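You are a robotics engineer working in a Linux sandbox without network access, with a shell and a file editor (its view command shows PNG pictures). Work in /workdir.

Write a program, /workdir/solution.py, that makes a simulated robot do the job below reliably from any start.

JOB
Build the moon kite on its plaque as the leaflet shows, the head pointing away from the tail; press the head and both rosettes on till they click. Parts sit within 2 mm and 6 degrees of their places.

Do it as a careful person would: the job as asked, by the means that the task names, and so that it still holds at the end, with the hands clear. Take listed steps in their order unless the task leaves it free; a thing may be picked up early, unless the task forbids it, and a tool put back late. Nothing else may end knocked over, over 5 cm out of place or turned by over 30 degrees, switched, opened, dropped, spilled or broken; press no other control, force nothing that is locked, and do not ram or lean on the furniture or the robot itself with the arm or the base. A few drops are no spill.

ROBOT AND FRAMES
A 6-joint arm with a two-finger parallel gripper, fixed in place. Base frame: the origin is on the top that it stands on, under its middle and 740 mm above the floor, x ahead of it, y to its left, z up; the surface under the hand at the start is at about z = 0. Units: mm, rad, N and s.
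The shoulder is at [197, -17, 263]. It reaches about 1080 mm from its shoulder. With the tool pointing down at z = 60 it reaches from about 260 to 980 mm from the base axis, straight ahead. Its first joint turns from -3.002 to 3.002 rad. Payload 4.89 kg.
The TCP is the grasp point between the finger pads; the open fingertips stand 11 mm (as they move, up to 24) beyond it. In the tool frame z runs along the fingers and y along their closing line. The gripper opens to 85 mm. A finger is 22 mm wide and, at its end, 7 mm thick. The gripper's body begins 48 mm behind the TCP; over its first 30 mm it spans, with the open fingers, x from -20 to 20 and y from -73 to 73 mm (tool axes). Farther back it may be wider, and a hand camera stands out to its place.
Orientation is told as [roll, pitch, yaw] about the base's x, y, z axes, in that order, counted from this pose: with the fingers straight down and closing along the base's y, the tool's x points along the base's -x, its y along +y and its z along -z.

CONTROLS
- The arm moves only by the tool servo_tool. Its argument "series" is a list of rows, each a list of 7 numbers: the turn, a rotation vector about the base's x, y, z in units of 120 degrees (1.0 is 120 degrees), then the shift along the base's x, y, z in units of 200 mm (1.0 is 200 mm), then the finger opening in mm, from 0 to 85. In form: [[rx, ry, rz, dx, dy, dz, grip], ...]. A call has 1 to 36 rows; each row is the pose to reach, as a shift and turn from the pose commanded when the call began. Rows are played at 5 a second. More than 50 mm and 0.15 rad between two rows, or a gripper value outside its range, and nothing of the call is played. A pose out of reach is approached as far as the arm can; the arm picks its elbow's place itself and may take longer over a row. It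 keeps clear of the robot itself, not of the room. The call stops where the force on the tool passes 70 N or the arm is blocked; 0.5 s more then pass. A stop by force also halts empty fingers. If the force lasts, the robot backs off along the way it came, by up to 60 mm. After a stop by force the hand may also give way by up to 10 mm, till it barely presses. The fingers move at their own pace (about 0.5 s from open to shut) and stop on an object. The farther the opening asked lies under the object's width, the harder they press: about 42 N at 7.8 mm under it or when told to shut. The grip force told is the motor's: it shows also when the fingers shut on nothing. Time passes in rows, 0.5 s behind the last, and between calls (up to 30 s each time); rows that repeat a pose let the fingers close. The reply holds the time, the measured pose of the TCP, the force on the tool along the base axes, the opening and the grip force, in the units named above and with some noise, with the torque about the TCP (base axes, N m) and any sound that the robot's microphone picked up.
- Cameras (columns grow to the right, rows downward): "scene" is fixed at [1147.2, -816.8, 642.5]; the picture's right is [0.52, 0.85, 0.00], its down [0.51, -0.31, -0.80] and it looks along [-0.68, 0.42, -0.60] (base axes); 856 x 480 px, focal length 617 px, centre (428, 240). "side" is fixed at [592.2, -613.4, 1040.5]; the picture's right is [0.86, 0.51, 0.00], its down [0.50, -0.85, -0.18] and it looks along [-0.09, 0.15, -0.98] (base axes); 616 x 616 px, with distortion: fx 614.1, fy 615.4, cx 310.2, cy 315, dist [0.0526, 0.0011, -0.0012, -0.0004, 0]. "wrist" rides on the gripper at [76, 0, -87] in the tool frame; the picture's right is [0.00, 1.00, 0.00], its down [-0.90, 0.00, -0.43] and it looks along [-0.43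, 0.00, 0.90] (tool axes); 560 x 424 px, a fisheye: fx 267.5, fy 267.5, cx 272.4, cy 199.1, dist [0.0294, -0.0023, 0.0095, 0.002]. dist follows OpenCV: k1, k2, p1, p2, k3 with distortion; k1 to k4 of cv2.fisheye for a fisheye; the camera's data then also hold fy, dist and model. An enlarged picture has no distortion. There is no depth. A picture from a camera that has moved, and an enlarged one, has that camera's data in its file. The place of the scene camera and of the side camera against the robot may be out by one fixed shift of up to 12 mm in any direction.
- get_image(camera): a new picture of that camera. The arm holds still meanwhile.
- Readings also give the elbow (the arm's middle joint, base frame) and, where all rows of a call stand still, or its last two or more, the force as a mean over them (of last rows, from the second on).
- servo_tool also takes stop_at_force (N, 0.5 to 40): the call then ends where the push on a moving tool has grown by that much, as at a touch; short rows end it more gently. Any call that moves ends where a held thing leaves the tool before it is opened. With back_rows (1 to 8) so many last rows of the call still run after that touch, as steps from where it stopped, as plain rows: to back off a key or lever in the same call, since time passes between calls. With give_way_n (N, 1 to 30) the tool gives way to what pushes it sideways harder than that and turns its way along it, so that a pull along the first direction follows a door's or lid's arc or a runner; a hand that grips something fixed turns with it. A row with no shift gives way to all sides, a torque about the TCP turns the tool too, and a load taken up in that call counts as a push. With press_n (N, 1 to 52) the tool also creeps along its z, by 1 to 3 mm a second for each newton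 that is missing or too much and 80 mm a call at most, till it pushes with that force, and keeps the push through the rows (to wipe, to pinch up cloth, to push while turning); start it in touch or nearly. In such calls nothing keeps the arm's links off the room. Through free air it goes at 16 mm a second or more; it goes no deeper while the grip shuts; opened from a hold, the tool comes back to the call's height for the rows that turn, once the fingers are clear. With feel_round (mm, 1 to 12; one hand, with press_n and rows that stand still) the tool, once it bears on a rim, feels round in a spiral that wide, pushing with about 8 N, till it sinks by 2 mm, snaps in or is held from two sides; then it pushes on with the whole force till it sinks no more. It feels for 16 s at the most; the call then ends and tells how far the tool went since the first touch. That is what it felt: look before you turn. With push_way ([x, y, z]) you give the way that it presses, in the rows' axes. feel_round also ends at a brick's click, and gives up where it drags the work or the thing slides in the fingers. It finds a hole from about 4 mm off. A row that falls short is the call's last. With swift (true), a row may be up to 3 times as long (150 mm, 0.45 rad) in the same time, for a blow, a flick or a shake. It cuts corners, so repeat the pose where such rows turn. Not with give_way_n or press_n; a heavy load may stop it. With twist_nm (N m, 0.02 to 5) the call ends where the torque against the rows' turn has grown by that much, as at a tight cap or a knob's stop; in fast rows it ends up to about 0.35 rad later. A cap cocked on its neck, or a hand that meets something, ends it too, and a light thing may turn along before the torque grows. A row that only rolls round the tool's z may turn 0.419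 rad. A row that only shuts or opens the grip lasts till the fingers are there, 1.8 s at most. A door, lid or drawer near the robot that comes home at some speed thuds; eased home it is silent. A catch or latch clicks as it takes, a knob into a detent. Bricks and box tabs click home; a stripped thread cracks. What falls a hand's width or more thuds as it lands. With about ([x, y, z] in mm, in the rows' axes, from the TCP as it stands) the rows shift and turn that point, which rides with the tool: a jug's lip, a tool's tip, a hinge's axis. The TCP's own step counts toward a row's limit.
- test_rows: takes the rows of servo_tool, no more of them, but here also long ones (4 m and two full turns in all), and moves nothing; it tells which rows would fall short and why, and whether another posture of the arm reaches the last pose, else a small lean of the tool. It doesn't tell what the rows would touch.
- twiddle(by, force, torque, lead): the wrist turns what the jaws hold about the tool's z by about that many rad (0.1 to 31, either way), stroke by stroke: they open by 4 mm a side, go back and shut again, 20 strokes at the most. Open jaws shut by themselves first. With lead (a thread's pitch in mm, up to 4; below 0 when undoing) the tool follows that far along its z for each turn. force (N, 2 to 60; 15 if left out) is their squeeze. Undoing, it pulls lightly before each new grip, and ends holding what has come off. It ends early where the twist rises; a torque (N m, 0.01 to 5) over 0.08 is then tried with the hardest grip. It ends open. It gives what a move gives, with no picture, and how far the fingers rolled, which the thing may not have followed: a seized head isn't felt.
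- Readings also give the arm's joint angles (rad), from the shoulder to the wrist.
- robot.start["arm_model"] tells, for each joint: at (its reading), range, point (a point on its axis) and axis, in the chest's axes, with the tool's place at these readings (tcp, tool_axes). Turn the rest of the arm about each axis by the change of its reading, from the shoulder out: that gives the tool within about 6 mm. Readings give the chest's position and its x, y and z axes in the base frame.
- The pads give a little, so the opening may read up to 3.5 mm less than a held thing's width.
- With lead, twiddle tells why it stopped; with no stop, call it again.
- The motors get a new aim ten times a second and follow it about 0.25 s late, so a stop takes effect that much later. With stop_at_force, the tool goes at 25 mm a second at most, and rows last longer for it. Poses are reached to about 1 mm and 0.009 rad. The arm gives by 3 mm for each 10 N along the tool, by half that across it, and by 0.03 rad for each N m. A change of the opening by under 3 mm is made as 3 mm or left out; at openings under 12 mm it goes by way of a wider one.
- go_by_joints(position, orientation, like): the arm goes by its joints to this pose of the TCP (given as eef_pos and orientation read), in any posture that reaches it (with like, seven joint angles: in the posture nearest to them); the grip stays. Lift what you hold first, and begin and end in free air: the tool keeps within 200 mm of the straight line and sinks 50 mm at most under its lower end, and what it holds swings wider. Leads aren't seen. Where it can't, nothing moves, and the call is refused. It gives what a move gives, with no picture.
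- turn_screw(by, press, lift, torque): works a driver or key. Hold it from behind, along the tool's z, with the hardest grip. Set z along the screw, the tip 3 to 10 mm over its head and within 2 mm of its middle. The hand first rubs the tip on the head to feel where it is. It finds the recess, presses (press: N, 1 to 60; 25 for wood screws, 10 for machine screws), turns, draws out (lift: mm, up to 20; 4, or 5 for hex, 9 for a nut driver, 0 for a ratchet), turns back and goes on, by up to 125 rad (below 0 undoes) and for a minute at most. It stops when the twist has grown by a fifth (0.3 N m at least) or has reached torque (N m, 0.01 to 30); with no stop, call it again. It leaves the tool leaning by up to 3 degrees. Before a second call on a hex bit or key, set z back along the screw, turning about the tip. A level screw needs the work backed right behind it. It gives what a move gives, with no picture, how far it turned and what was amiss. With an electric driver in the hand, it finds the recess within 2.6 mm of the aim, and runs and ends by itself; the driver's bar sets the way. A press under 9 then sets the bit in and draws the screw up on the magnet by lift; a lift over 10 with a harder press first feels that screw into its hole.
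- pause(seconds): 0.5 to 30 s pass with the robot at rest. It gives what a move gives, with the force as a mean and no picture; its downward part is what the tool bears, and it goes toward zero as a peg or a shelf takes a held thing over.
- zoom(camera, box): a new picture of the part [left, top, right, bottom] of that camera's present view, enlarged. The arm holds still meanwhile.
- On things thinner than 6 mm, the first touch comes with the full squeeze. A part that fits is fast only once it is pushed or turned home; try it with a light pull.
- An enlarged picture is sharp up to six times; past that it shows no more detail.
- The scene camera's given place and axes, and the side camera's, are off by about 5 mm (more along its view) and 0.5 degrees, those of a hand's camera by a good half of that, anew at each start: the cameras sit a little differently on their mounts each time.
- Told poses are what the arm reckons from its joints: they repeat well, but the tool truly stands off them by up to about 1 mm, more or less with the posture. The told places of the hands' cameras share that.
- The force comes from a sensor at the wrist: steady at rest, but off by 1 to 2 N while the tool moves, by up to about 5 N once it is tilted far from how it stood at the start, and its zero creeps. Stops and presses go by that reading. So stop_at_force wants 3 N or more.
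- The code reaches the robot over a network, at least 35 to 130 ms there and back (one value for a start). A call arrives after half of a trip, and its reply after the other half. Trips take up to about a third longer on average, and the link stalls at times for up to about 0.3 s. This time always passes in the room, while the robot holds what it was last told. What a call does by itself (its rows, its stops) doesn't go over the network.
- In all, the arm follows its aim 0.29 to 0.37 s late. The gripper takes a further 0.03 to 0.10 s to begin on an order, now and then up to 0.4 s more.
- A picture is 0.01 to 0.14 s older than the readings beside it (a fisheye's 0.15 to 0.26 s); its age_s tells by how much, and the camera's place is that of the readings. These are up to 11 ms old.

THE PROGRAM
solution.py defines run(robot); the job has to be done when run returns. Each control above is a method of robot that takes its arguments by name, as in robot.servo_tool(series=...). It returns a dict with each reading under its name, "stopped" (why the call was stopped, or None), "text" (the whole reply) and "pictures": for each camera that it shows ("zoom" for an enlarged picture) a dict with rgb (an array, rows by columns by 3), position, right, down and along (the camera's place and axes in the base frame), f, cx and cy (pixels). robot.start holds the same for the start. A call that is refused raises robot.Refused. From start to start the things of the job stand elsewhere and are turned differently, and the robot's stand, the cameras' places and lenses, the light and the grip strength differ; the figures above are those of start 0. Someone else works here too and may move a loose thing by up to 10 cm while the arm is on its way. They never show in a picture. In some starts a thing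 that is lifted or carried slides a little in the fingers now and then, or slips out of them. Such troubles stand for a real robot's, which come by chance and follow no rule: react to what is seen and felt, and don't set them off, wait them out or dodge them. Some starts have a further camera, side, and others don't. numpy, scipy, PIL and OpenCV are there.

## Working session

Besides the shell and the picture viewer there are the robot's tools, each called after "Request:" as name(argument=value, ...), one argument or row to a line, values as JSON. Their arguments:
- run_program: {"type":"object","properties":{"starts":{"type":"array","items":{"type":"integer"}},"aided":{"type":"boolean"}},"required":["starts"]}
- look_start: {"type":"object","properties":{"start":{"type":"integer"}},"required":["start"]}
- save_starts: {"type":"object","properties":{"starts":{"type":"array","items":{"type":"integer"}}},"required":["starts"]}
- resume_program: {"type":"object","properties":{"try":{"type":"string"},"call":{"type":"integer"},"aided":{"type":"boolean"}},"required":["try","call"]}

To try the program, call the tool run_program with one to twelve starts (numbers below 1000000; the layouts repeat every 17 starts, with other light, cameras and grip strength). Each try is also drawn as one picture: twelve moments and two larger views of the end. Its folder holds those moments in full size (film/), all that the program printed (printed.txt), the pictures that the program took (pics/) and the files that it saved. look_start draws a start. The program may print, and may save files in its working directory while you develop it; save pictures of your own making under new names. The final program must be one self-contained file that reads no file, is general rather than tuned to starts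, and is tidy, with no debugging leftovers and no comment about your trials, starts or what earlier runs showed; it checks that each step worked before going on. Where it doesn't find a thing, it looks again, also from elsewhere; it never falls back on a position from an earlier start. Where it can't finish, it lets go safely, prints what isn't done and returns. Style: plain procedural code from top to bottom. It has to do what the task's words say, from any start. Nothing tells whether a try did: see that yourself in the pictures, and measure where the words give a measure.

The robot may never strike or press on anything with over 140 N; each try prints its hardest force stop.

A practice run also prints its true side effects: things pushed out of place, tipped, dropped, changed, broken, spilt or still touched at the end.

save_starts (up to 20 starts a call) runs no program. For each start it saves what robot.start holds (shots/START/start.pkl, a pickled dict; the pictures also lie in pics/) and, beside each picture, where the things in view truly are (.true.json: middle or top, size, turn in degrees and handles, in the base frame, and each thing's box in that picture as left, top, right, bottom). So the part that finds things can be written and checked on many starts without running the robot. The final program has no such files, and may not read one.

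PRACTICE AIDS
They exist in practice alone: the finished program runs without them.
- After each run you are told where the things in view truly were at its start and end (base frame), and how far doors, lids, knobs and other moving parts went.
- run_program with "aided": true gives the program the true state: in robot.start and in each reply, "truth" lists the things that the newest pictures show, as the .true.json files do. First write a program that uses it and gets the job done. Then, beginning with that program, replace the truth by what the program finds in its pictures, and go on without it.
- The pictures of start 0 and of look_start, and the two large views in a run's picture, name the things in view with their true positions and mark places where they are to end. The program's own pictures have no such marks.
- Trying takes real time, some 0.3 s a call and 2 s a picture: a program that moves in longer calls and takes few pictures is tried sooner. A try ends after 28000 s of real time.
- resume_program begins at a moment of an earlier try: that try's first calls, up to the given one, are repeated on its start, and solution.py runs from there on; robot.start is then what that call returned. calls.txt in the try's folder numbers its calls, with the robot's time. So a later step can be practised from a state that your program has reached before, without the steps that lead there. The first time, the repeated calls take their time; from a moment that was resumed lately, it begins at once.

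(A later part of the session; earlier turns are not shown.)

Request:
run_program(
  starts=[119,120,121,123,124,125,127,130],
)

```text
start 119: the program ran to its end; ended at 564 s after 399 calls; force stops 0; side effects: none; picture: runs/019_start119/film.png
truly, at the start (base frame, mm): kite plaque middle [543.0, -360.0, 26.0], turned 6.0 degrees; crescent tail middle [272.0, -309.0, 21.0], turned 3.0 degrees; kite wing middle [280.0, -416.0, 21.0], turned -2.0 degrees; humming bow middle [790.0, -437.0, 21.0], turned 2.0 degrees; waist piece middle [790.0, -367.0, 21.0], turned 92.0 degrees; rosette middle [712.0, -383.0, 7.0], turned 16.0 degrees; rosette middle [648.0, -530.0, 7.0], turned 32.0 degrees; kite head middle [810.0, -262.0, 7.0], turned 44.0 degrees
truly, at the end (base frame, mm): kite plaque middle [543.0, -361.0, 26.0], turned 6.0 degrees; crescent tail middle [549.0, -419.0, 33.0], turned 6.0 degrees; kite wing middle [541.0, -337.0, 33.0], turned 6.0 degrees; humming bow middle [535.0, -286.0, 33.0], turned 6.0 degrees; waist piece middle [546.0, -391.0, 39.0], turned 6.0 degrees; rosette middle [541.0, -343.0, 49.0], turned 16.0 degrees; rosette middle [551.0, -440.0, 49.0], turned 32.0 degrees; kite head middle [534.0, -268.0, 43.0], turned 6.0 degrees; leaflet middle [567.0, -49.0, 133.0], turned -5.0 degrees
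The kite is built.
n: fetch 15, put_on False 8, descents 12, survey 1, press_home 1, snaps 3, stops 8, leant 0, lost 1 {' snap'}
sg |t[-33.17 -62.58]g |t[ 0. -80.]g+g |w[-85.47  1.82]g |w[-10.37 15.97]g+g |w[208.06 -28.15]g |w[122.43 -18.77]g+g+g+g |b[ 0. 84.1]ddg |b[ 0. 84.1]ddg+g+

start 120: the program ran to its end; ended at 410 s after 296 calls; force stops 0; side effects: none; picture: runs/019_start120/film.png
truly, at the start (base frame, mm): kite plaque middle [559.0, -214.0, 26.0], turned -3.0 degrees; crescent tail middle [279.0, -205.0, 21.0], turned 0.0 degrees; kite wing middle [303.0, -312.0, 21.0], turned 3.0 degrees; humming bow middle [790.0, -337.0, 21.0], turned 2.0 degrees; waist piece middle [790.0, -267.0, 21.0], turned 92.0 degrees; rosette middle [807.0, -475.0, 7.0], turned 143.0 degrees; rosette middle [937.0, -208.0, 7.0], turned -126.0 degrees; kite head middle [692.0, -405.0, 7.0], turned -76.0 degrees
truly, at the end (base frame, mm): kite plaque middle [559.0, -214.0, 26.0], turned -3.0 degrees; crescent tail middle [555.0, -273.0, 33.0], turned -3.0 degrees; kite wing middle [560.0, -190.0, 33.0], turned -3.0 degrees; humming bow middle [563.0, -139.0, 33.0], turned -3.0 degrees; waist piece middle [557.0, -245.0, 39.0], turned 177.0 degrees; rosette middle [560.0, -196.0, 49.0], turned 143.0 degrees; rosette middle [554.0, -294.0, 49.0], turned -126.0 degrees; kite head middle [564.0, -121.0, 43.0], turned -3.0 degrees; leaflet middle [598.0, 66.0, 133.0], turned -3.0 degrees
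The kite is built.
n: fetch 15, put_on False 8, descents 7, survey 1, press_home 0, snaps 3, stops 2, leant 0, lost 0 {' snap'}
sg |t[-220.43 -39.26]g |t[-12.26 -77.73]g+g |w[-135.19 -56. ]g |w[-30.25  1.72]g+g |w[128.5 -21.63]dg |w[119.08 -16.82]g+g+g+g |b[118.66 -7.86]g |b[116.83 -7.83]g+g+

start 121: the program ran to its end; ended at 320 s after 203 calls; force stops 0; side effects: none; picture: runs/019_start121/film.png
truly, at the start (base frame, mm): kite plaque middle [530.0, -364.0, 26.0], turned -2.0 degrees; crescent tail middle [278.0, -314.0, 21.0], turned -2.0 degrees; kite wing middle [280.0, -416.0, 21.0], turned -2.0 degrees; humming bow middle [790.0, -437.0, 21.0], turned 2.0 degrees; waist piece middle [790.0, -367.0, 21.0], turned 92.0 degrees; rosette middle [877.0, -287.0, 7.0], turned -134.0 degrees; rosette middle [772.0, -286.0, 7.0], turned 78.0 degrees; kite head middle [788.0, -496.0, 7.0], turned -125.0 degrees; leaflet middle [608.0, -53.0, 133.0], turned -1.0 degrees
truly, at the end (base frame, mm): kite plaque middle [530.0, -364.0, 26.0], turned -2.0 degrees; crescent tail middle [527.0, -422.0, 33.0], turned -3.0 degrees; kite wing middle [530.0, -340.0, 33.0], turned -2.0 degrees; humming bow middle [790.0, -437.0, 21.0], turned 2.0 degrees; waist piece middle [580.0, -387.0, 31.0], turned -59.0 degrees; rosette middle [877.0, -287.0, 7.0], turned -134.0 degrees; rosette middle [772.0, -286.0, 7.0], turned 78.0 degrees; kite head middle [788.0, -496.0, 7.0], turned -125.0 degrees; leaflet middle [608.0, -53.0, 133.0], turned -1.0 degrees
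Stopped: the waist piece was not found, or could not be gripped. Not on the kite: waist piece, rosette, rosette, bow, head.
n: fetch 8, put_on False 5, descents 2, survey 7, press_home 0, snaps 0, stops 0, leant 0, lost 0 set()
sg |t[ -0. -80.]g |t[ -8.28 -75.17]g+g |w[-11.25 14.12]g |w[-41.28  1.64]g+g |w[11.93 0.44]ssssss

start 123: the program ran to its end; ended at 439 s after 329 calls; force stops 0; side effects: none; picture: runs/019_start123/film.png
truly, at the start (base frame, mm): kite plaque middle [483.0, -335.0, 26.0], turned -1.0 degrees; crescent tail middle [228.0, -288.0, 21.0], turned 2.0 degrees; kite wing middle [230.0, -416.0, 21.0], turned -2.0 degrees; humming bow middle [740.0, -437.0, 21.0], turned 2.0 degrees; waist piece middle [740.0, -367.0, 21.0], turned 92.0 degrees; rosette middle [650.0, -366.0, 7.0], turned 7.0 degrees; rosette middle [700.0, -521.0, 7.0], turned 9.0 degrees; kite head middle [587.0, -530.0, 7.0], turned 11.0 degrees
truly, at the end (base frame, mm): kite plaque middle [483.0, -335.0, 26.0], turned -1.0 degrees; crescent tail middle [482.0, -394.0, 33.0], turned -1.0 degrees; kite wing middle [483.0, -311.0, 33.0], turned -1.0 degrees; humming bow middle [484.0, -260.0, 33.0], turned -1.0 degrees; waist piece middle [482.0, -366.0, 39.0], turned 179.0 degrees; rosette middle [482.0, -415.0, 49.0], turned 8.0 degrees; rosette middle [483.0, -317.0, 49.0], turned 5.0 degrees; kite head middle [484.0, -242.0, 43.0], turned -1.0 degrees; leaflet middle [564.0, -64.0, 133.0], turned -6.0 degrees
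The kite is built.
n: fetch 16, put_on False 9, descents 9, survey 1, press_home 1, snaps 3, stops 5, leant 0, lost 0 {' snap'}
sg |t[-173.5  -9.82]g |t[-100.53 -39.28]g+g |w[-103.06 -26.05]g |w[ 0.03 17.87]g+g |w[105.66 -11.89]g |w[ 0.14 -0.2 ]g+g+g+g |b[208.18 -56.75]g |b[228.25 -68.59]g~g+g+

start 124: the program ran to its end; ended at 517 s after 376 calls; force stops 0; side effects: none; picture: runs/019_start124/film.png
truly, at the start (base frame, mm): kite plaque middle [501.0, -319.0, 26.0], turned -175.0 degrees; crescent tail middle [224.0, -238.0, 21.0], turned 6.0 degrees; kite wing middle [230.0, -366.0, 21.0], turned -2.0 degrees; humming bow middle [740.0, -387.0, 21.0], turned 2.0 degrees; waist piece middle [740.0, -317.0, 21.0], turned 92.0 degrees; rosette middle [664.0, -230.0, 7.0], turned 44.0 degrees; rosette middle [668.0, -315.0, 7.0], turned 157.0 degrees; kite head middle [808.0, -112.0, 7.0], turned 4.0 degrees; leaflet middle [514.0, 18.0, 133.0], turned -3.0 degrees
truly, at the end (base frame, mm): kite plaque middle [501.0, -319.0, 26.0], turned -175.0 degrees; crescent tail middle [495.0, -260.0, 33.0], turned -175.0 degrees; kite wing middle [502.0, -343.0, 33.0], turned -175.0 degrees; humming bow middle [508.0, -394.0, 33.0], turned -175.0 degrees; waist piece middle [498.0, -288.0, 39.0], turned 6.0 degrees; rosette middle [502.0, -337.0, 49.0], turned 45.0 degrees; rosette middle [493.0, -239.0, 49.0], turned 159.0 degrees; kite head middle [509.0, -411.0, 43.0], turned -174.0 degrees; leaflet middle [514.0, 18.0, 133.0], turned -3.0 degrees
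The kite is built.
n: fetch 15, put_on False 8, descents 7, survey 1, press_home 0, snaps 3, stops 6, leant 0, lost 0 {' snap'}
sg |t[211.34 -68.72]g |t[197.94 -65.09]g+g |w[126.1  11.92]g |w[61.14 6.32]g+g |w[-83.48  7.7 ]ddg |w[-80.  5.4]g+g+g+g |b[-58.  20.43]ddg |b[-77.81 25.58]dg+g+

start 125: the program ran to its end; ended at 487 s after 346 calls; force stops 0; side effects: none; picture: runs/019_start125/film.png
truly, at the start (base frame, mm): kite plaque middle [549.0, -370.0, 26.0], turned -7.0 degrees; crescent tail middle [286.0, -291.0, 21.0], turned -5.0 degrees; kite wing middle [280.0, -416.0, 21.0], turned -2.0 degrees; humming bow middle [790.0, -437.0, 21.0], turned 2.0 degrees; waist piece middle [790.0, -367.0, 21.0], turned 92.0 degrees; rosette middle [860.0, -289.0, 7.0], turned 127.0 degrees; rosette middle [902.0, -184.0, 7.0], turned -21.0 degrees; kite head middle [784.0, -211.0, 7.0], turned -126.0 degrees; leaflet middle [600.0, -58.0, 133.0], turned -3.0 degrees
truly, at the end (base frame, mm): kite plaque middle [549.0, -370.0, 26.0], turned -7.0 degrees; crescent tail middle [542.0, -428.0, 33.0], turned -8.0 degrees; kite wing middle [552.0, -346.0, 33.0], turned -8.0 degrees; humming bow middle [559.0, -296.0, 33.0], turned -7.0 degrees; waist piece middle [546.0, -401.0, 39.0], turned 173.0 degrees; rosette middle [539.0, -449.0, 49.0], turned 127.0 degrees; rosette middle [551.0, -352.0, 49.0], turned -22.0 degrees; kite head middle [561.0, -278.0, 43.0], turned -8.0 degrees; leaflet middle [600.0, -58.0, 133.0], turned -3.0 degrees
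The kite is built.
n: fetch 15, put_on False 8, descents 9, survey 2, press_home 1, snaps 3, stops 4, leant 0, lost 0 {' snap'}
sg |t[-78.78 -49.92]g |t[-106.99 -35.1 ]g+g |w[-206.09 -64.45]g |w[-181.11 -55.12]g+g |w[59.61 8.7 ]sdg |w[118.87  9.36]g+g+g+g |b[100.81 38.76]g |b[75.75 62.79]g+g+

start 127: the program ran to its end; ended at 522 s after 351 calls; force stops 0; side effects: none; picture: runs/019_start127/film.png
truly, at the start (base frame, mm): kite plaque middle [548.0, -279.0, 26.0], turned 3.0 degrees; crescent tail middle [281.0, -237.0, 21.0], turned 8.0 degrees; kite wing middle [280.0, -366.0, 21.0], turned -2.0 degrees; humming bow middle [790.0, -387.0, 21.0], turned 2.0 degrees; waist piece middle [790.0, -317.0, 21.0], turned 92.0 degrees; rosette middle [762.0, -483.0, 7.0], turned 98.0 degrees; rosette middle [431.0, -457.0, 7.0], turned 92.0 degrees; kite head middle [791.0, -178.0, 7.0], turned 76.0 degrees; leaflet middle [482.0, 4.0, 133.0], turned -2.0 degrees
truly, at the end (base frame, mm): kite plaque middle [549.0, -284.0, 26.0], turned 3.0 degrees; crescent tail middle [552.0, -343.0, 33.0], turned 3.0 degrees; kite wing middle [548.0, -260.0, 33.0], turned 3.0 degrees; humming bow middle [645.0, -283.0, 26.0], turned 5.0 degrees; waist piece middle [551.0, -316.0, 39.0], turned -177.0 degrees; rosette middle [548.0, -266.0, 49.0], turned 98.0 degrees; rosette middle [553.0, -364.0, 49.0], turned 92.0 degrees; kite head middle [791.0, -178.0, 7.0], turned 76.0 degrees; leaflet middle [482.0, 4.0, 133.0], turned -2.0 degrees
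Stopped: the bow was not found, or could not be gripped. Not on the kite: bow, head.
n: fetch 14, put_on False 7, descents 6, survey 6, press_home 0, snaps 2, stops 3, leant 0, lost 0 {' snap'}
sg |t[-252.09  28.63]g |t[ -0. -80.]g+g |w[-147.52 -34.86]g |w[-78.15 -11.45]g+~Xg+g |w[227.17 -42.21]g |w[35.76 -7.04]dg+g+g+g |b[63.49 32.98]sssss

start 130: the program ran to its end; ended at 451 s after 323 calls; force stops 0; side effects: none; picture: runs/019_start130/film.png
truly, at the start (base frame, mm): kite plaque middle [549.0, -331.0, 26.0], turned -2.0 degrees; crescent tail middle [277.0, -302.0, 21.0], turned 2.0 degrees; kite wing middle [267.0, -407.0, 21.0], turned 1.0 degrees; humming bow middle [790.0, -437.0, 21.0], turned 2.0 degrees; waist piece middle [790.0, -367.0, 21.0], turned 92.0 degrees; rosette middle [751.0, -297.0, 7.0], turned -8.0 degrees; rosette middle [702.0, -526.0, 7.0], turned -176.0 degrees; kite head middle [919.0, -400.0, 7.0], turned 110.0 degrees; leaflet middle [476.0, -42.0, 133.0], turned 7.0 degrees
truly, at the end (base frame, mm): kite plaque middle [549.0, -331.0, 26.0], turned -2.0 degrees; crescent tail middle [548.0, -390.0, 33.0], turned -2.0 degrees; kite wing middle [550.0, -307.0, 33.0], turned -2.0 degrees; humming bow middle [552.0, -256.0, 33.0], turned -2.0 degrees; waist piece middle [548.0, -362.0, 39.0], turned 178.0 degrees; rosette middle [547.0, -411.0, 49.0], turned -8.0 degrees; rosette middle [550.0, -313.0, 49.0], turned -176.0 degrees; kite head middle [552.0, -239.0, 43.0], turned -2.0 degrees; leaflet middle [476.0, -42.0, 133.0], turned 7.0 degrees
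The kite is built.
n: fetch 15, put_on False 8, descents 7, survey 1, press_home 0, snaps 3, stops 4, leant 0, lost 0 {' snap'}
sg |t[-56.64 -63.3 ]g |t[-35.16 -69.82]g+g |w[-198.18 -57.76]g |w[-151.29 -38.78]g+g |w[205.71 -24.51]g |w[34.71 -4.5 ]ddg+g+g+g |b[50.78 47.73]g |b[58.25 76.68]g+g+
```

```bash
cd /workdir; ls; cat dev/mk.sh; wc -l dev/kite.py; sed -n 1,400p dev/kite.py
```

```text
dev
pics
runs
shots
solution.py
start0
v
#!/bin/bash
cd /workdir; cat dev/kite.py > solution.py
for f in "$@"; do cat dev/$f.py >> solution.py; done
python3 -m py_compile solution.py && rm -rf __pycache__
1491 dev/kite.py
"""Builds the moon kite on its plaque in the leaflet's order.

Things are found by their paint, then measured by fitting their known edges to
enlarged pictures of the hand camera. Each part is lined up over its pegs from
pictures that show both, let down under a force stop, and checked afterwards.

Lengths are in mm, angles in rad, poses are 4 x 4 matrices in the base frame.
The hand's frame lies at the TCP, with z up the fingers and y along their closing line.
A part's frame lies on its top face, over the tall peg that it goes on (the waist
piece's midway between its holes). The plaque's lies on the table, y toward the head.
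"""
import functools
import itertools

import cv2
import numpy as np
from scipy.ndimage import gaussian_filter1d, map_coordinates
from scipy.spatial.transform import Rotation

# ---------------------------------------------------------------- constants

# Hue from, to (degrees); saturation from, to; brightness from, to (the table's is 1).
PAINTS = {
    "red": (342, 370, 0.52, 1.0, 0.3, 9.0),
    "blue": (205, 250, 0.35, 1.0, 0.25, 9.0),
    "green": (110, 170, 0.3, 1.0, 0.2, 9.0),
    "yellow": (37, 62, 0.48, 1.0, 0.5, 9.0),
    "orange": (10, 32, 0.6, 1.0, 0.55, 9.0),
    "pink": (305, 343, 0.26, 0.65, 0.35, 9.0),
    "cane": (25, 45, 0.26, 0.6, 0.55, 9.0),
    "walnut": (345, 387, 0.1, 0.65, 0.15, 0.75),
    "grey": (0, 360, 0.0, 0.14, 0.5, 9.0),
    "any": (0, 360, 0.0, 1.0, 0.0, 9.0),
}

# The leaflet's steps: the part, the place and turn of its frame on the plaque, and the top of its tallest peg.
STEPS = [
    ("tail", (0, -80, 36), 0.0, 51),
    ("wing", (0, 18, 36), 0.0, 51),
    ("waist piece", (0, -31, 42), np.pi / 2, 51),
    ("rosette", (0, -80, 56), 0.0, 51),
    ("rosette", (0, 18, 56), 0.0, 51),
    ("bow", (0, 84, 36), 0.0, 45),
    ("head", (0, 84, 50), 0.0, 45),
]

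BORDER = 2.25                 # width of the yellow border printed on the parts
TRIES = 7                     # times that a part is taken up before it is given up
CARRY_Z = 62.0                # underside of a carried part: clears the pegs and the rosettes
RACK_Z = 18.0                 # the flat parts lie on racks of this height
SURVEY_Z = 335.0              # the hand passes over the leaflet at this height
STROKE = np.radians([-30, 55])     # leans about the closing line that tip a part from its face to its side
ROLL = np.radians(45)         # a lean across the closing line that tips it from its side to its back
LEAFLET_LEAN = np.radians(62)
LEAFLET_SIZE = (420.0, 300.0)
LEAFLET_PICTURES = [(-150, 220), (-50, 220), (50, 220), (150, 220), (-150, 133), (-50, 133), (-102, 50), (101, 50)]

FIRST_AXIS = np.array([60.0, 0.0, 263.0])      # the first joint's axis, at shoulder height
UPPER_ARM, FOREARM, WRIST_OFFSET, WRIST_LINK, HAND_LENGTH = 425.0, 392.0, 134.0, 100.0, 242.0
FINGER = [(7, 0), (13, 6), (13, 20)]           # a finger's thickness at these heights over its tip
UP = np.array([0.0, 0.0, 1.0])

# Spreads (mm, rad) that a fit may stray from its guess: x, y, z, then turns about them.
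ON_TABLE = np.array([20, 20, 0.3, 0.002, 0.002, 0.2])
ANY_WAY = np.array([10, 10, 5, 0.1, 0.1, 0.2])


class Trouble(Exception):
    """The job cannot go on."""


# ---------------------------------------------------------------- poses

def pose(position=(0, 0, 0), yaw=0.0, pitch=0.0, roll=0.0):
    matrix = np.eye(4)
    matrix[:3, :3] = Rotation.from_euler("xyz", [roll, pitch, yaw]).as_matrix()
    matrix[:3, 3] = position
    return matrix


def twist(six):
    """The pose for a shift and a rotation vector."""
    matrix = pose(six[:3])
    matrix[:3, :3] = Rotation.from_rotvec(six[3:]).as_matrix()
    return matrix


def untwist(matrix):
    return np.r_[matrix[:3, 3], Rotation.from_matrix(matrix[:3, :3]).as_rotvec()]


def between(first, second):
    """The second pose as seen from the first."""
    return np.linalg.solve(first, second)


def carry(matrix, points):
    return np.asarray(points, float) @ matrix[:3, :3].T + matrix[:3, 3]


def apart(first, second):
    """The level distance between two poses."""
    return np.linalg.norm(first[:2, 3] - second[:2, 3])


def raised(matrix, by):
    return pose((0, 0, by)) @ matrix


def yaw_of(matrix):
    """The turn about the vertical that is left when the tilt is taken out."""
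    return np.arctan2(matrix[1, 0] - matrix[0, 1], matrix[0, 0] + matrix[1, 1])


def tilt_of(matrix):
    """The rotation vector that tips the vertical to the pose's z axis."""
    axis = np.cross(UP, matrix[:3, 2])
    return unit(axis) * np.arctan2(np.linalg.norm(axis), matrix[2, 2])


def levelled(matrix, z):
    return pose((*matrix[:2, 3], z), yaw_of(matrix))


def wrap(angle):
    return (angle + np.pi) % (2 * np.pi) - np.pi


def unit(vectors):
    return vectors / (np.linalg.norm(vectors, axis=-1, keepdims=True) + 1e-12)


# ---------------------------------------------------------------- shapes of the things

def arc(x, y, radius, start, end):
    angles = np.radians(np.linspace(start, end, 48))
    return np.c_[x + radius * np.cos(angles), y + radius * np.sin(angles)]


def box(left, right, low, high):
    return np.array([(left, low), (right, low), (right, high), (left, high)], float)


def lens(y1, radius1, y2, radius2):
    """The outline, anticlockwise, between two arcs centred on the y axis; a negative radius bulges down."""
    y = (radius1 ** 2 - radius2 ** 2 + y2 ** 2 - y1 ** 2) / (2 * (y2 - y1))
    x = np.linspace(-1, 1, 80) * np.sqrt(radius1 ** 2 - (y - y1) ** 2)
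    lower = np.c_[x, y1 + np.sign(radius1) * np.sqrt(radius1 ** 2 - x ** 2)]
    upper = np.c_[x, y2 + np.sign(radius2) * np.sqrt(radius2 ** 2 - x ** 2)]
    return np.vstack([lower, upper[-2:0:-1]])


def edge(outline, z, inside, outside=None, spacing=2.0, side=0, bevel=0.0):
    """Points along an anticlockwise outline, with the paints on both sides (None: any other).

    A point with side -1 counts where the wall under it faces away from the camera,
    one with side 1 where it faces the camera."""
    closed = np.vstack([outline, outline[:1]])
    length = np.r_[0, np.cumsum(np.linalg.norm(np.diff(closed, axis=0), axis=1))]
    count = int(length[-1] / spacing)
    at = (np.arange(count) + 0.5) * length[-1] / count
    before, points, after = (np.c_[np.interp(at + d, length, closed[:, 0]), np.interp(at + d, length, closed[:, 1]),
                                   np.full(count, float(z))] for d in (-0.3, 0.0, 0.3))
    return {"points": points, "normals": np.cross(unit(after - before), UP),
            "inside": inside, "outside": outside, "side": side, "bevel": bevel}


def holes(paint, centres):
    return [edge(arc(x, y, 3.37, 360, 7.5), 0, paint, spacing=1.0) for x, y in centres]


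def bordered(paint, outline, field, centres, spacing=2.0):
    """Pattern and edges of a part that has a painted field inside a yellow border."""
    return {"outline": outline, "pattern": [(paint, 0, [field])],
            "edges": [edge(field, 0, paint, "yellow", spacing), edge(outline, 0, "yellow", None, spacing, side=-1)]
            + holes(paint, centres)}


def waist_outline(inset):
    end = arc(48.95, 0, 11 - inset, -79.7, 79.7)
    half = np.vstack([end, [(0, 20.05 - inset / 0.984)]])
    return np.vstack([half, -half])


def make_plaque():
    """The plaque's outline, its pattern (to find it), its edges (to measure it) and its solids (top, outline)."""
    board = box(-119.85, 119.85, -124.85, 124.85)
    bars = [box(-5, 5, -110, 110), box(-58, 58, -73, -63), box(-70, 70, 18, 28), box(-44, 44, 75, 85)]
    edges = [edge(board, 20, "walnut", "grey", 4.0, side=-1, bevel=2.9),
             edge(board, 5.8, "walnut", "grey", 4.0, side=1, bevel=2.9)]
    edges += [edge(bar - 0.08 * np.sign(bar - bar.mean(0)), 30, "cane", "walnut", side=-1, bevel=1.0) for bar in bars]
    pegs = [(0, -80, 51), (0, 18, 51), (0, 84, 45)] + [(side * x, y, 39) for x, y in ((48, -68), (60, 23), (34, 80))
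                                                       for side in (-1, 1)]
    solids = [(20, board)] + [(30, bar) for bar in bars] + [(z, arc(x, y, 3, 0, 352.5)) for x, y, z in pegs]
    return {"outline": board, "pattern": [("walnut", 20, [board]), ("cane", 30, bars)], "edges": edges,
            "solids": solids, "symmetry": 2 * np.pi}


def grip_across(outline, x):
    """The narrowest grip across a long part near x: its middle, its turn in degrees and its width."""
    points = edge(outline, 0, None, spacing=0.5)["points"]
    cut = points[np.abs(points[:, 0] - x) < 0.5, 1]
    grips = []
    for turn in range(-48, 49, 2):
        frame = pose((x, (cut.min() + cut.max()) / 2, 0), np.radians(turn))
        along, across, _ = carry(np.linalg.inv(frame), points).T
        across = across[(np.abs(along) < 11) & (np.abs(across) < 45)]
        grips.append((*carry(frame, (0, (across.min() + across.max()) / 2, 0))[:2], turn, np.ptp(across)))
    return min(grips, key=lambda grip: grip[3])


def make_parts():
    """The parts in the leaflet's order, each with its looks, its seat and its grips (x, y, turn, width)."""
    bow = np.vstack([arc(0, -142, 149.98, 60.6, 119.4), arc(-70, -18, 7.98, 122, 297),
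                     arc(0, -142, 133.92, 119.4, 60.6), arc(70, -18, 7.98, -117, 58)])
    head = np.vstack([arc(0, 0, 13.9, 156.4, 383.6), arc(0, 28.7, 2.6, 23.6, 156.4)])
    head_field = np.vstack([arc(0, 0, 11.7, 156.4, 383.6), [(0, 29.1)]])
    disc, rim, heart = (arc(0, 0, radius, 0, 352.5) for radius in (11.95, 11.5, 5.0))
    looks = {
        "tail": bordered("blue", lens(67.7, -91.75, 135, -111.8), lens(68.1, -89.85, 134.6, -113.7),
                         [(0, 0), (-48, 12), (48, 12)]),
        "wing": bordered("red", lens(313.7, -335.8, -134, 167.95), lens(319.7, -339.4, -134.8, 166.4),
                         [(0, 0), (-60, 5), (60, 5)]),
        "waist piece": bordered("green", waist_outline(0), waist_outline(BORDER), [(-49, 0), (49, 0)], 1.5),
        "rosette": {"outline": disc, "pattern": [("pink", 0, [disc]), ("yellow", 0, [heart])],
                    "edges": [edge(heart, 0, "yellow", "pink", 0.6), edge(rim, -0.6, "pink", None, 0.8, side=-1),
                              edge(rim, -0.6, "pink", "any", 0.8, side=1),
                              edge(disc, -13.7, "any", "any", 0.8, side=1)]},
        "bow": {"outline": bow, "pattern": [("yellow", 0, [bow])],
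                "edges": [edge(bow, 0, "yellow", spacing=1.5)] + holes("yellow", [(0, 0), (-34, -4.2), (34, -4.2)])},
        "head": bordered("orange", head, head_field, [], 0.8),
    }
    grips = {
        "tail": [(0, -0.4, 0, 47.6)],
        "wing": [(0, 6, 0, 56)],
        "waist piece": [(0, 0, 10.3, 39.4), (0, 0, -10.3, 39.4)],
        "rosette": [(0, 0, turn, 24) for turn in range(0, 180, 15)],
        "bow": [(0, -0.2, 0, 16.3)],
        "head": [(0, 0, 90 + turn, 28) for turn in (0, 11.8, -11.8, 23.6, -23.6)] + [(0, 8.7, 0, 45.2)],
    }
    for name, reach in (("tail", 60), ("wing", 75), ("waist piece", 45), ("bow", 60)):
        grips[name] += [grip_across(looks[name]["outline"], x) for x in range(-reach, reach + 1, 15) if x]
    parts = []
    for name, place, turn, peg in STEPS:
        clicks = name in ("rosette", "head")
        parts.append(dict(
            looks[name], name=name, seat=pose(place, turn), peg=peg, clicks=clicks, height=14.0 if clicks else 6.0,
            symmetry={"rosette": 0.001, "waist piece": np.pi}.get(name, 2 * np.pi),
            grips=[(x, y, np.radians(angle + half), width) for x, y, angle, width in grips[name] for half in (0, 180)]))
    return parts


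def with_part(kite, part):
    """The looks of the plaque once this part is on it."""
    seat = part["seat"]
    kite = dict(kite, solids=kite["solids"] + [(seat[2, 3], part["outline"] @ seat[:2, :2].T + seat[:2, 3])])
    pattern = [(paint, seat[2, 3], [polygon @ seat[:2, :2].T + seat[:2, 3] for polygon in polygons])
               for paint, _, polygons in part["pattern"]]
    edges = [dict(line, points=carry(seat, line["points"]), normals=line["normals"] @ seat[:3, :3].T)
             for line in part["edges"]]
    return kite if part["clicks"] else dict(kite, pattern=kite["pattern"] + pattern, edges=kite["edges"] + edges)


def turned_like(thing, where, other):
    """The same pose of a symmetric thing, with its frame turned as near as may be to the other pose's."""
    turn = wrap(yaw_of(other) - yaw_of(where))
    return where @ pose(yaw=round(turn / thing["symmetry"]) * thing["symmetry"])


# ---------------------------------------------------------------- pictures

def table_colour(rgb):
    pixels = rgb[::4, ::4].reshape(-1, 3).astype(float)
    level = pixels.mean(1)
    pale = (np.ptp(pixels, axis=1) < 0.35 * pixels.max(1)) & (level > 0.6 * np.percentile(level, 90))
    return np.median(pixels[pale] if pale.any() else pixels, axis=0)


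def camera_pose(picture):
    matrix = pose(picture["position"])
    axes = np.c_[picture["right"], picture["down"], picture["along"]]
    matrix[:3, :3] = Rotation.from_matrix(axes).as_matrix()
    return matrix


def make_view(job, picture, camera):
    """A picture with balanced colours and its camera's corrected pose."""
    if camera not in job["white"]:
        job["white"][camera] = table_colour(picture["rgb"])
    view = dict(picture, told=camera_pose(picture))
    view["rgb"] = (picture["rgb"] / job["white"][camera]).astype(np.float32)
    view["pose"] = view["told"]
    if camera == "wrist":
        view["hand"] = view["told"] @ np.linalg.inv(job["mount"])
        view["hand"][:3, 3] = job["reply"]["eef_pos"]
        view["told"] = view["hand"] @ job["mount"]
        view["pose"] = view["told"] @ job["mount_error"]
    return view


def take(job, camera):
    return make_view(job, job["robot"].get_image(camera=camera)["pictures"][camera], camera)


def enlarge(job, points):
    """An enlarged picture of the hand camera that frames these points."""
    whole = dict(job["robot"].start["pictures"]["wrist"], pose=job["hand"] @ job["mount"] @ job["mount_error"])
    pixels = project(whole, points)
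    centre, limit = np.array([whole["cx"], whole["cy"]]), whole["f"] * np.array([0.66, 0.62])
    low = np.clip(pixels.min(0), centre - limit, centre + limit - 60)
    high = np.clip(pixels.max(0), low + 60, centre + limit)
    reply = job["robot"].zoom(camera="wrist", box=[int(value) for value in (*low, *high)])
    return make_view(job, reply["pictures"]["zoom"], "wrist")


def look_at(job, thing, where, margin):
    outline = thing["outline"]
    grown = outline + margin * unit(outline - outline.mean(0))
    return enlarge(job, carry(where, np.c_[grown, np.zeros(len(grown))]))


def project(view, points):
    """Pixel column and row of points; far outside the picture for those behind the camera."""
    local = (points - view["pose"][:3, 3]) @ view["pose"][:3, :3]
    xy = local[..., :2] / np.maximum(local[..., 2:], 1e-3)
    if view.get("dist") is not None:
        k, r = view["dist"], np.linalg.norm(xy, axis=-1, keepdims=True) + 1e-9
        if view.get("model") == "fisheye":
            t = np.arctan(r)
            xy = xy / r * t * (1 + k[0] * t ** 2 + k[1] * t ** 4 + k[2] * t ** 6 + k[3] * t ** 8)
        else:
            r = np.minimum(r, 1.5)
            xy = xy * (1 + k[0] * r ** 2 + k[1] * r ** 4)
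    return np.clip(xy * [view["f"], view.get("fy", view["f"])] + [view["cx"] - 0.5, view["cy"] - 0.5], -9999, 9999)


def colours_at(view, pixels):
    """Colours at a table of pixel places; black outside the picture."""
    return cv2.remap(view["rgb"], pixels.astype(np.float32), None, cv2.INTER_LINEAR)


def painted(colours, paint, shade=1.0):
    """Which colours are this paint; what is brighter than the table may be paled by glare."""
    hue, saturation, value = cv2.split(cv2.cvtColor(colours, cv2.COLOR_RGB2HSV))
    h0, h1, s0, s1, v0, v1 = PAINTS[paint]
    return (((hue - h0) % 360 <= h1 - h0) & (saturation * np.maximum(value, 1) >= s0) & (saturation <= s1)
            & (value >= v0 * shade) & (value <= v1))


def plan_grid(centre, half, z, step):
    """Points of a level square about centre; rows run along y, columns along x."""
    ticks = np.arange(-int(half / step), int(half / step) + 1) * step
    x, y = np.meshgrid(centre[0] + ticks, centre[1] + ticks)
    return np.stack([x, y, np.full_like(x, z)], -1)


def filled(polygons, size, step):
    """A mask, like plan_grid's about the origin, of polygons given in mm."""
    mask = np.zeros((size, size), np.uint8)
    for polygon in polygons:
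        cv2.fillPoly(mask, [np.round((polygon / step + size // 2) * 16).astype(np.int32)], 1, shift=4)
    return mask


# ---------------------------------------------------------------- finding things

def match(view, thing, centre, z, half, yaws=None):
    """The best match of a thing's pattern within half of centre, lying level at z: score and pose."""
    radius = np.linalg.norm(thing["outline"], axis=1).max()
    step = float(np.clip(radius / 40, 0.7, 3.0))
    size = 2 * int(radius / step + 5) + 1
    grids = [plan_grid(centre, half + size // 2 * step, z + height, step) for _, height, _ in thing["pattern"]]
    masks = [painted(colours_at(view, project(view, grid)), paint).astype(np.float32)
             for grid, (paint, _, _) in zip(grids, thing["pattern"])]
    if yaws is None:
        yaws = np.arange(0, thing["symmetry"], np.radians(4))
    best = (-1.0, None)
    for yaw in yaws:
        turn, score = pose(yaw=yaw)[:2, :2].T, 0
        for mask, (_, _, polygons) in zip(masks, thing["pattern"]):
            inner = filled([polygon @ turn for polygon in polygons], size, step)
            ring = cv2.dilate(inner, np.ones((9, 9), np.uint8)) - inner
            kernel = (inner / inner.sum() - 0.7 * ring / ring.sum()).astype(np.float32)
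            score = score + cv2.matchTemplate(mask, kernel, cv2.TM_CCORR) / len(masks)
        _, top, _, (column, row) = cv2.minMaxLoc(score)
        if top > best[0]:
            x, y, _ = grids[0][row + size // 2, column + size // 2]
            best = (top, pose((x, y, z), yaw))
    return best


def patches(view, paint, z, centre, half, step):
    """The patches of a paint within half of centre, as if they lay at height z: the points and area of each."""
    grid = plan_grid(centre, half, z, step)
    mask = painted(colours_at(view, project(view, grid)), paint).astype(np.uint8)
    mask = cv2.morphologyEx(mask, cv2.MORPH_CLOSE, np.ones((5, 5), np.uint8))
    _, labels, stats, _ = cv2.connectedComponentsWithStats(mask)
    areas = stats[:, cv2.CC_STAT_AREA] * step ** 2
    return [(grid[labels == label], areas[label]) for label in np.flatnonzero(areas > 20) if label > 0]
```

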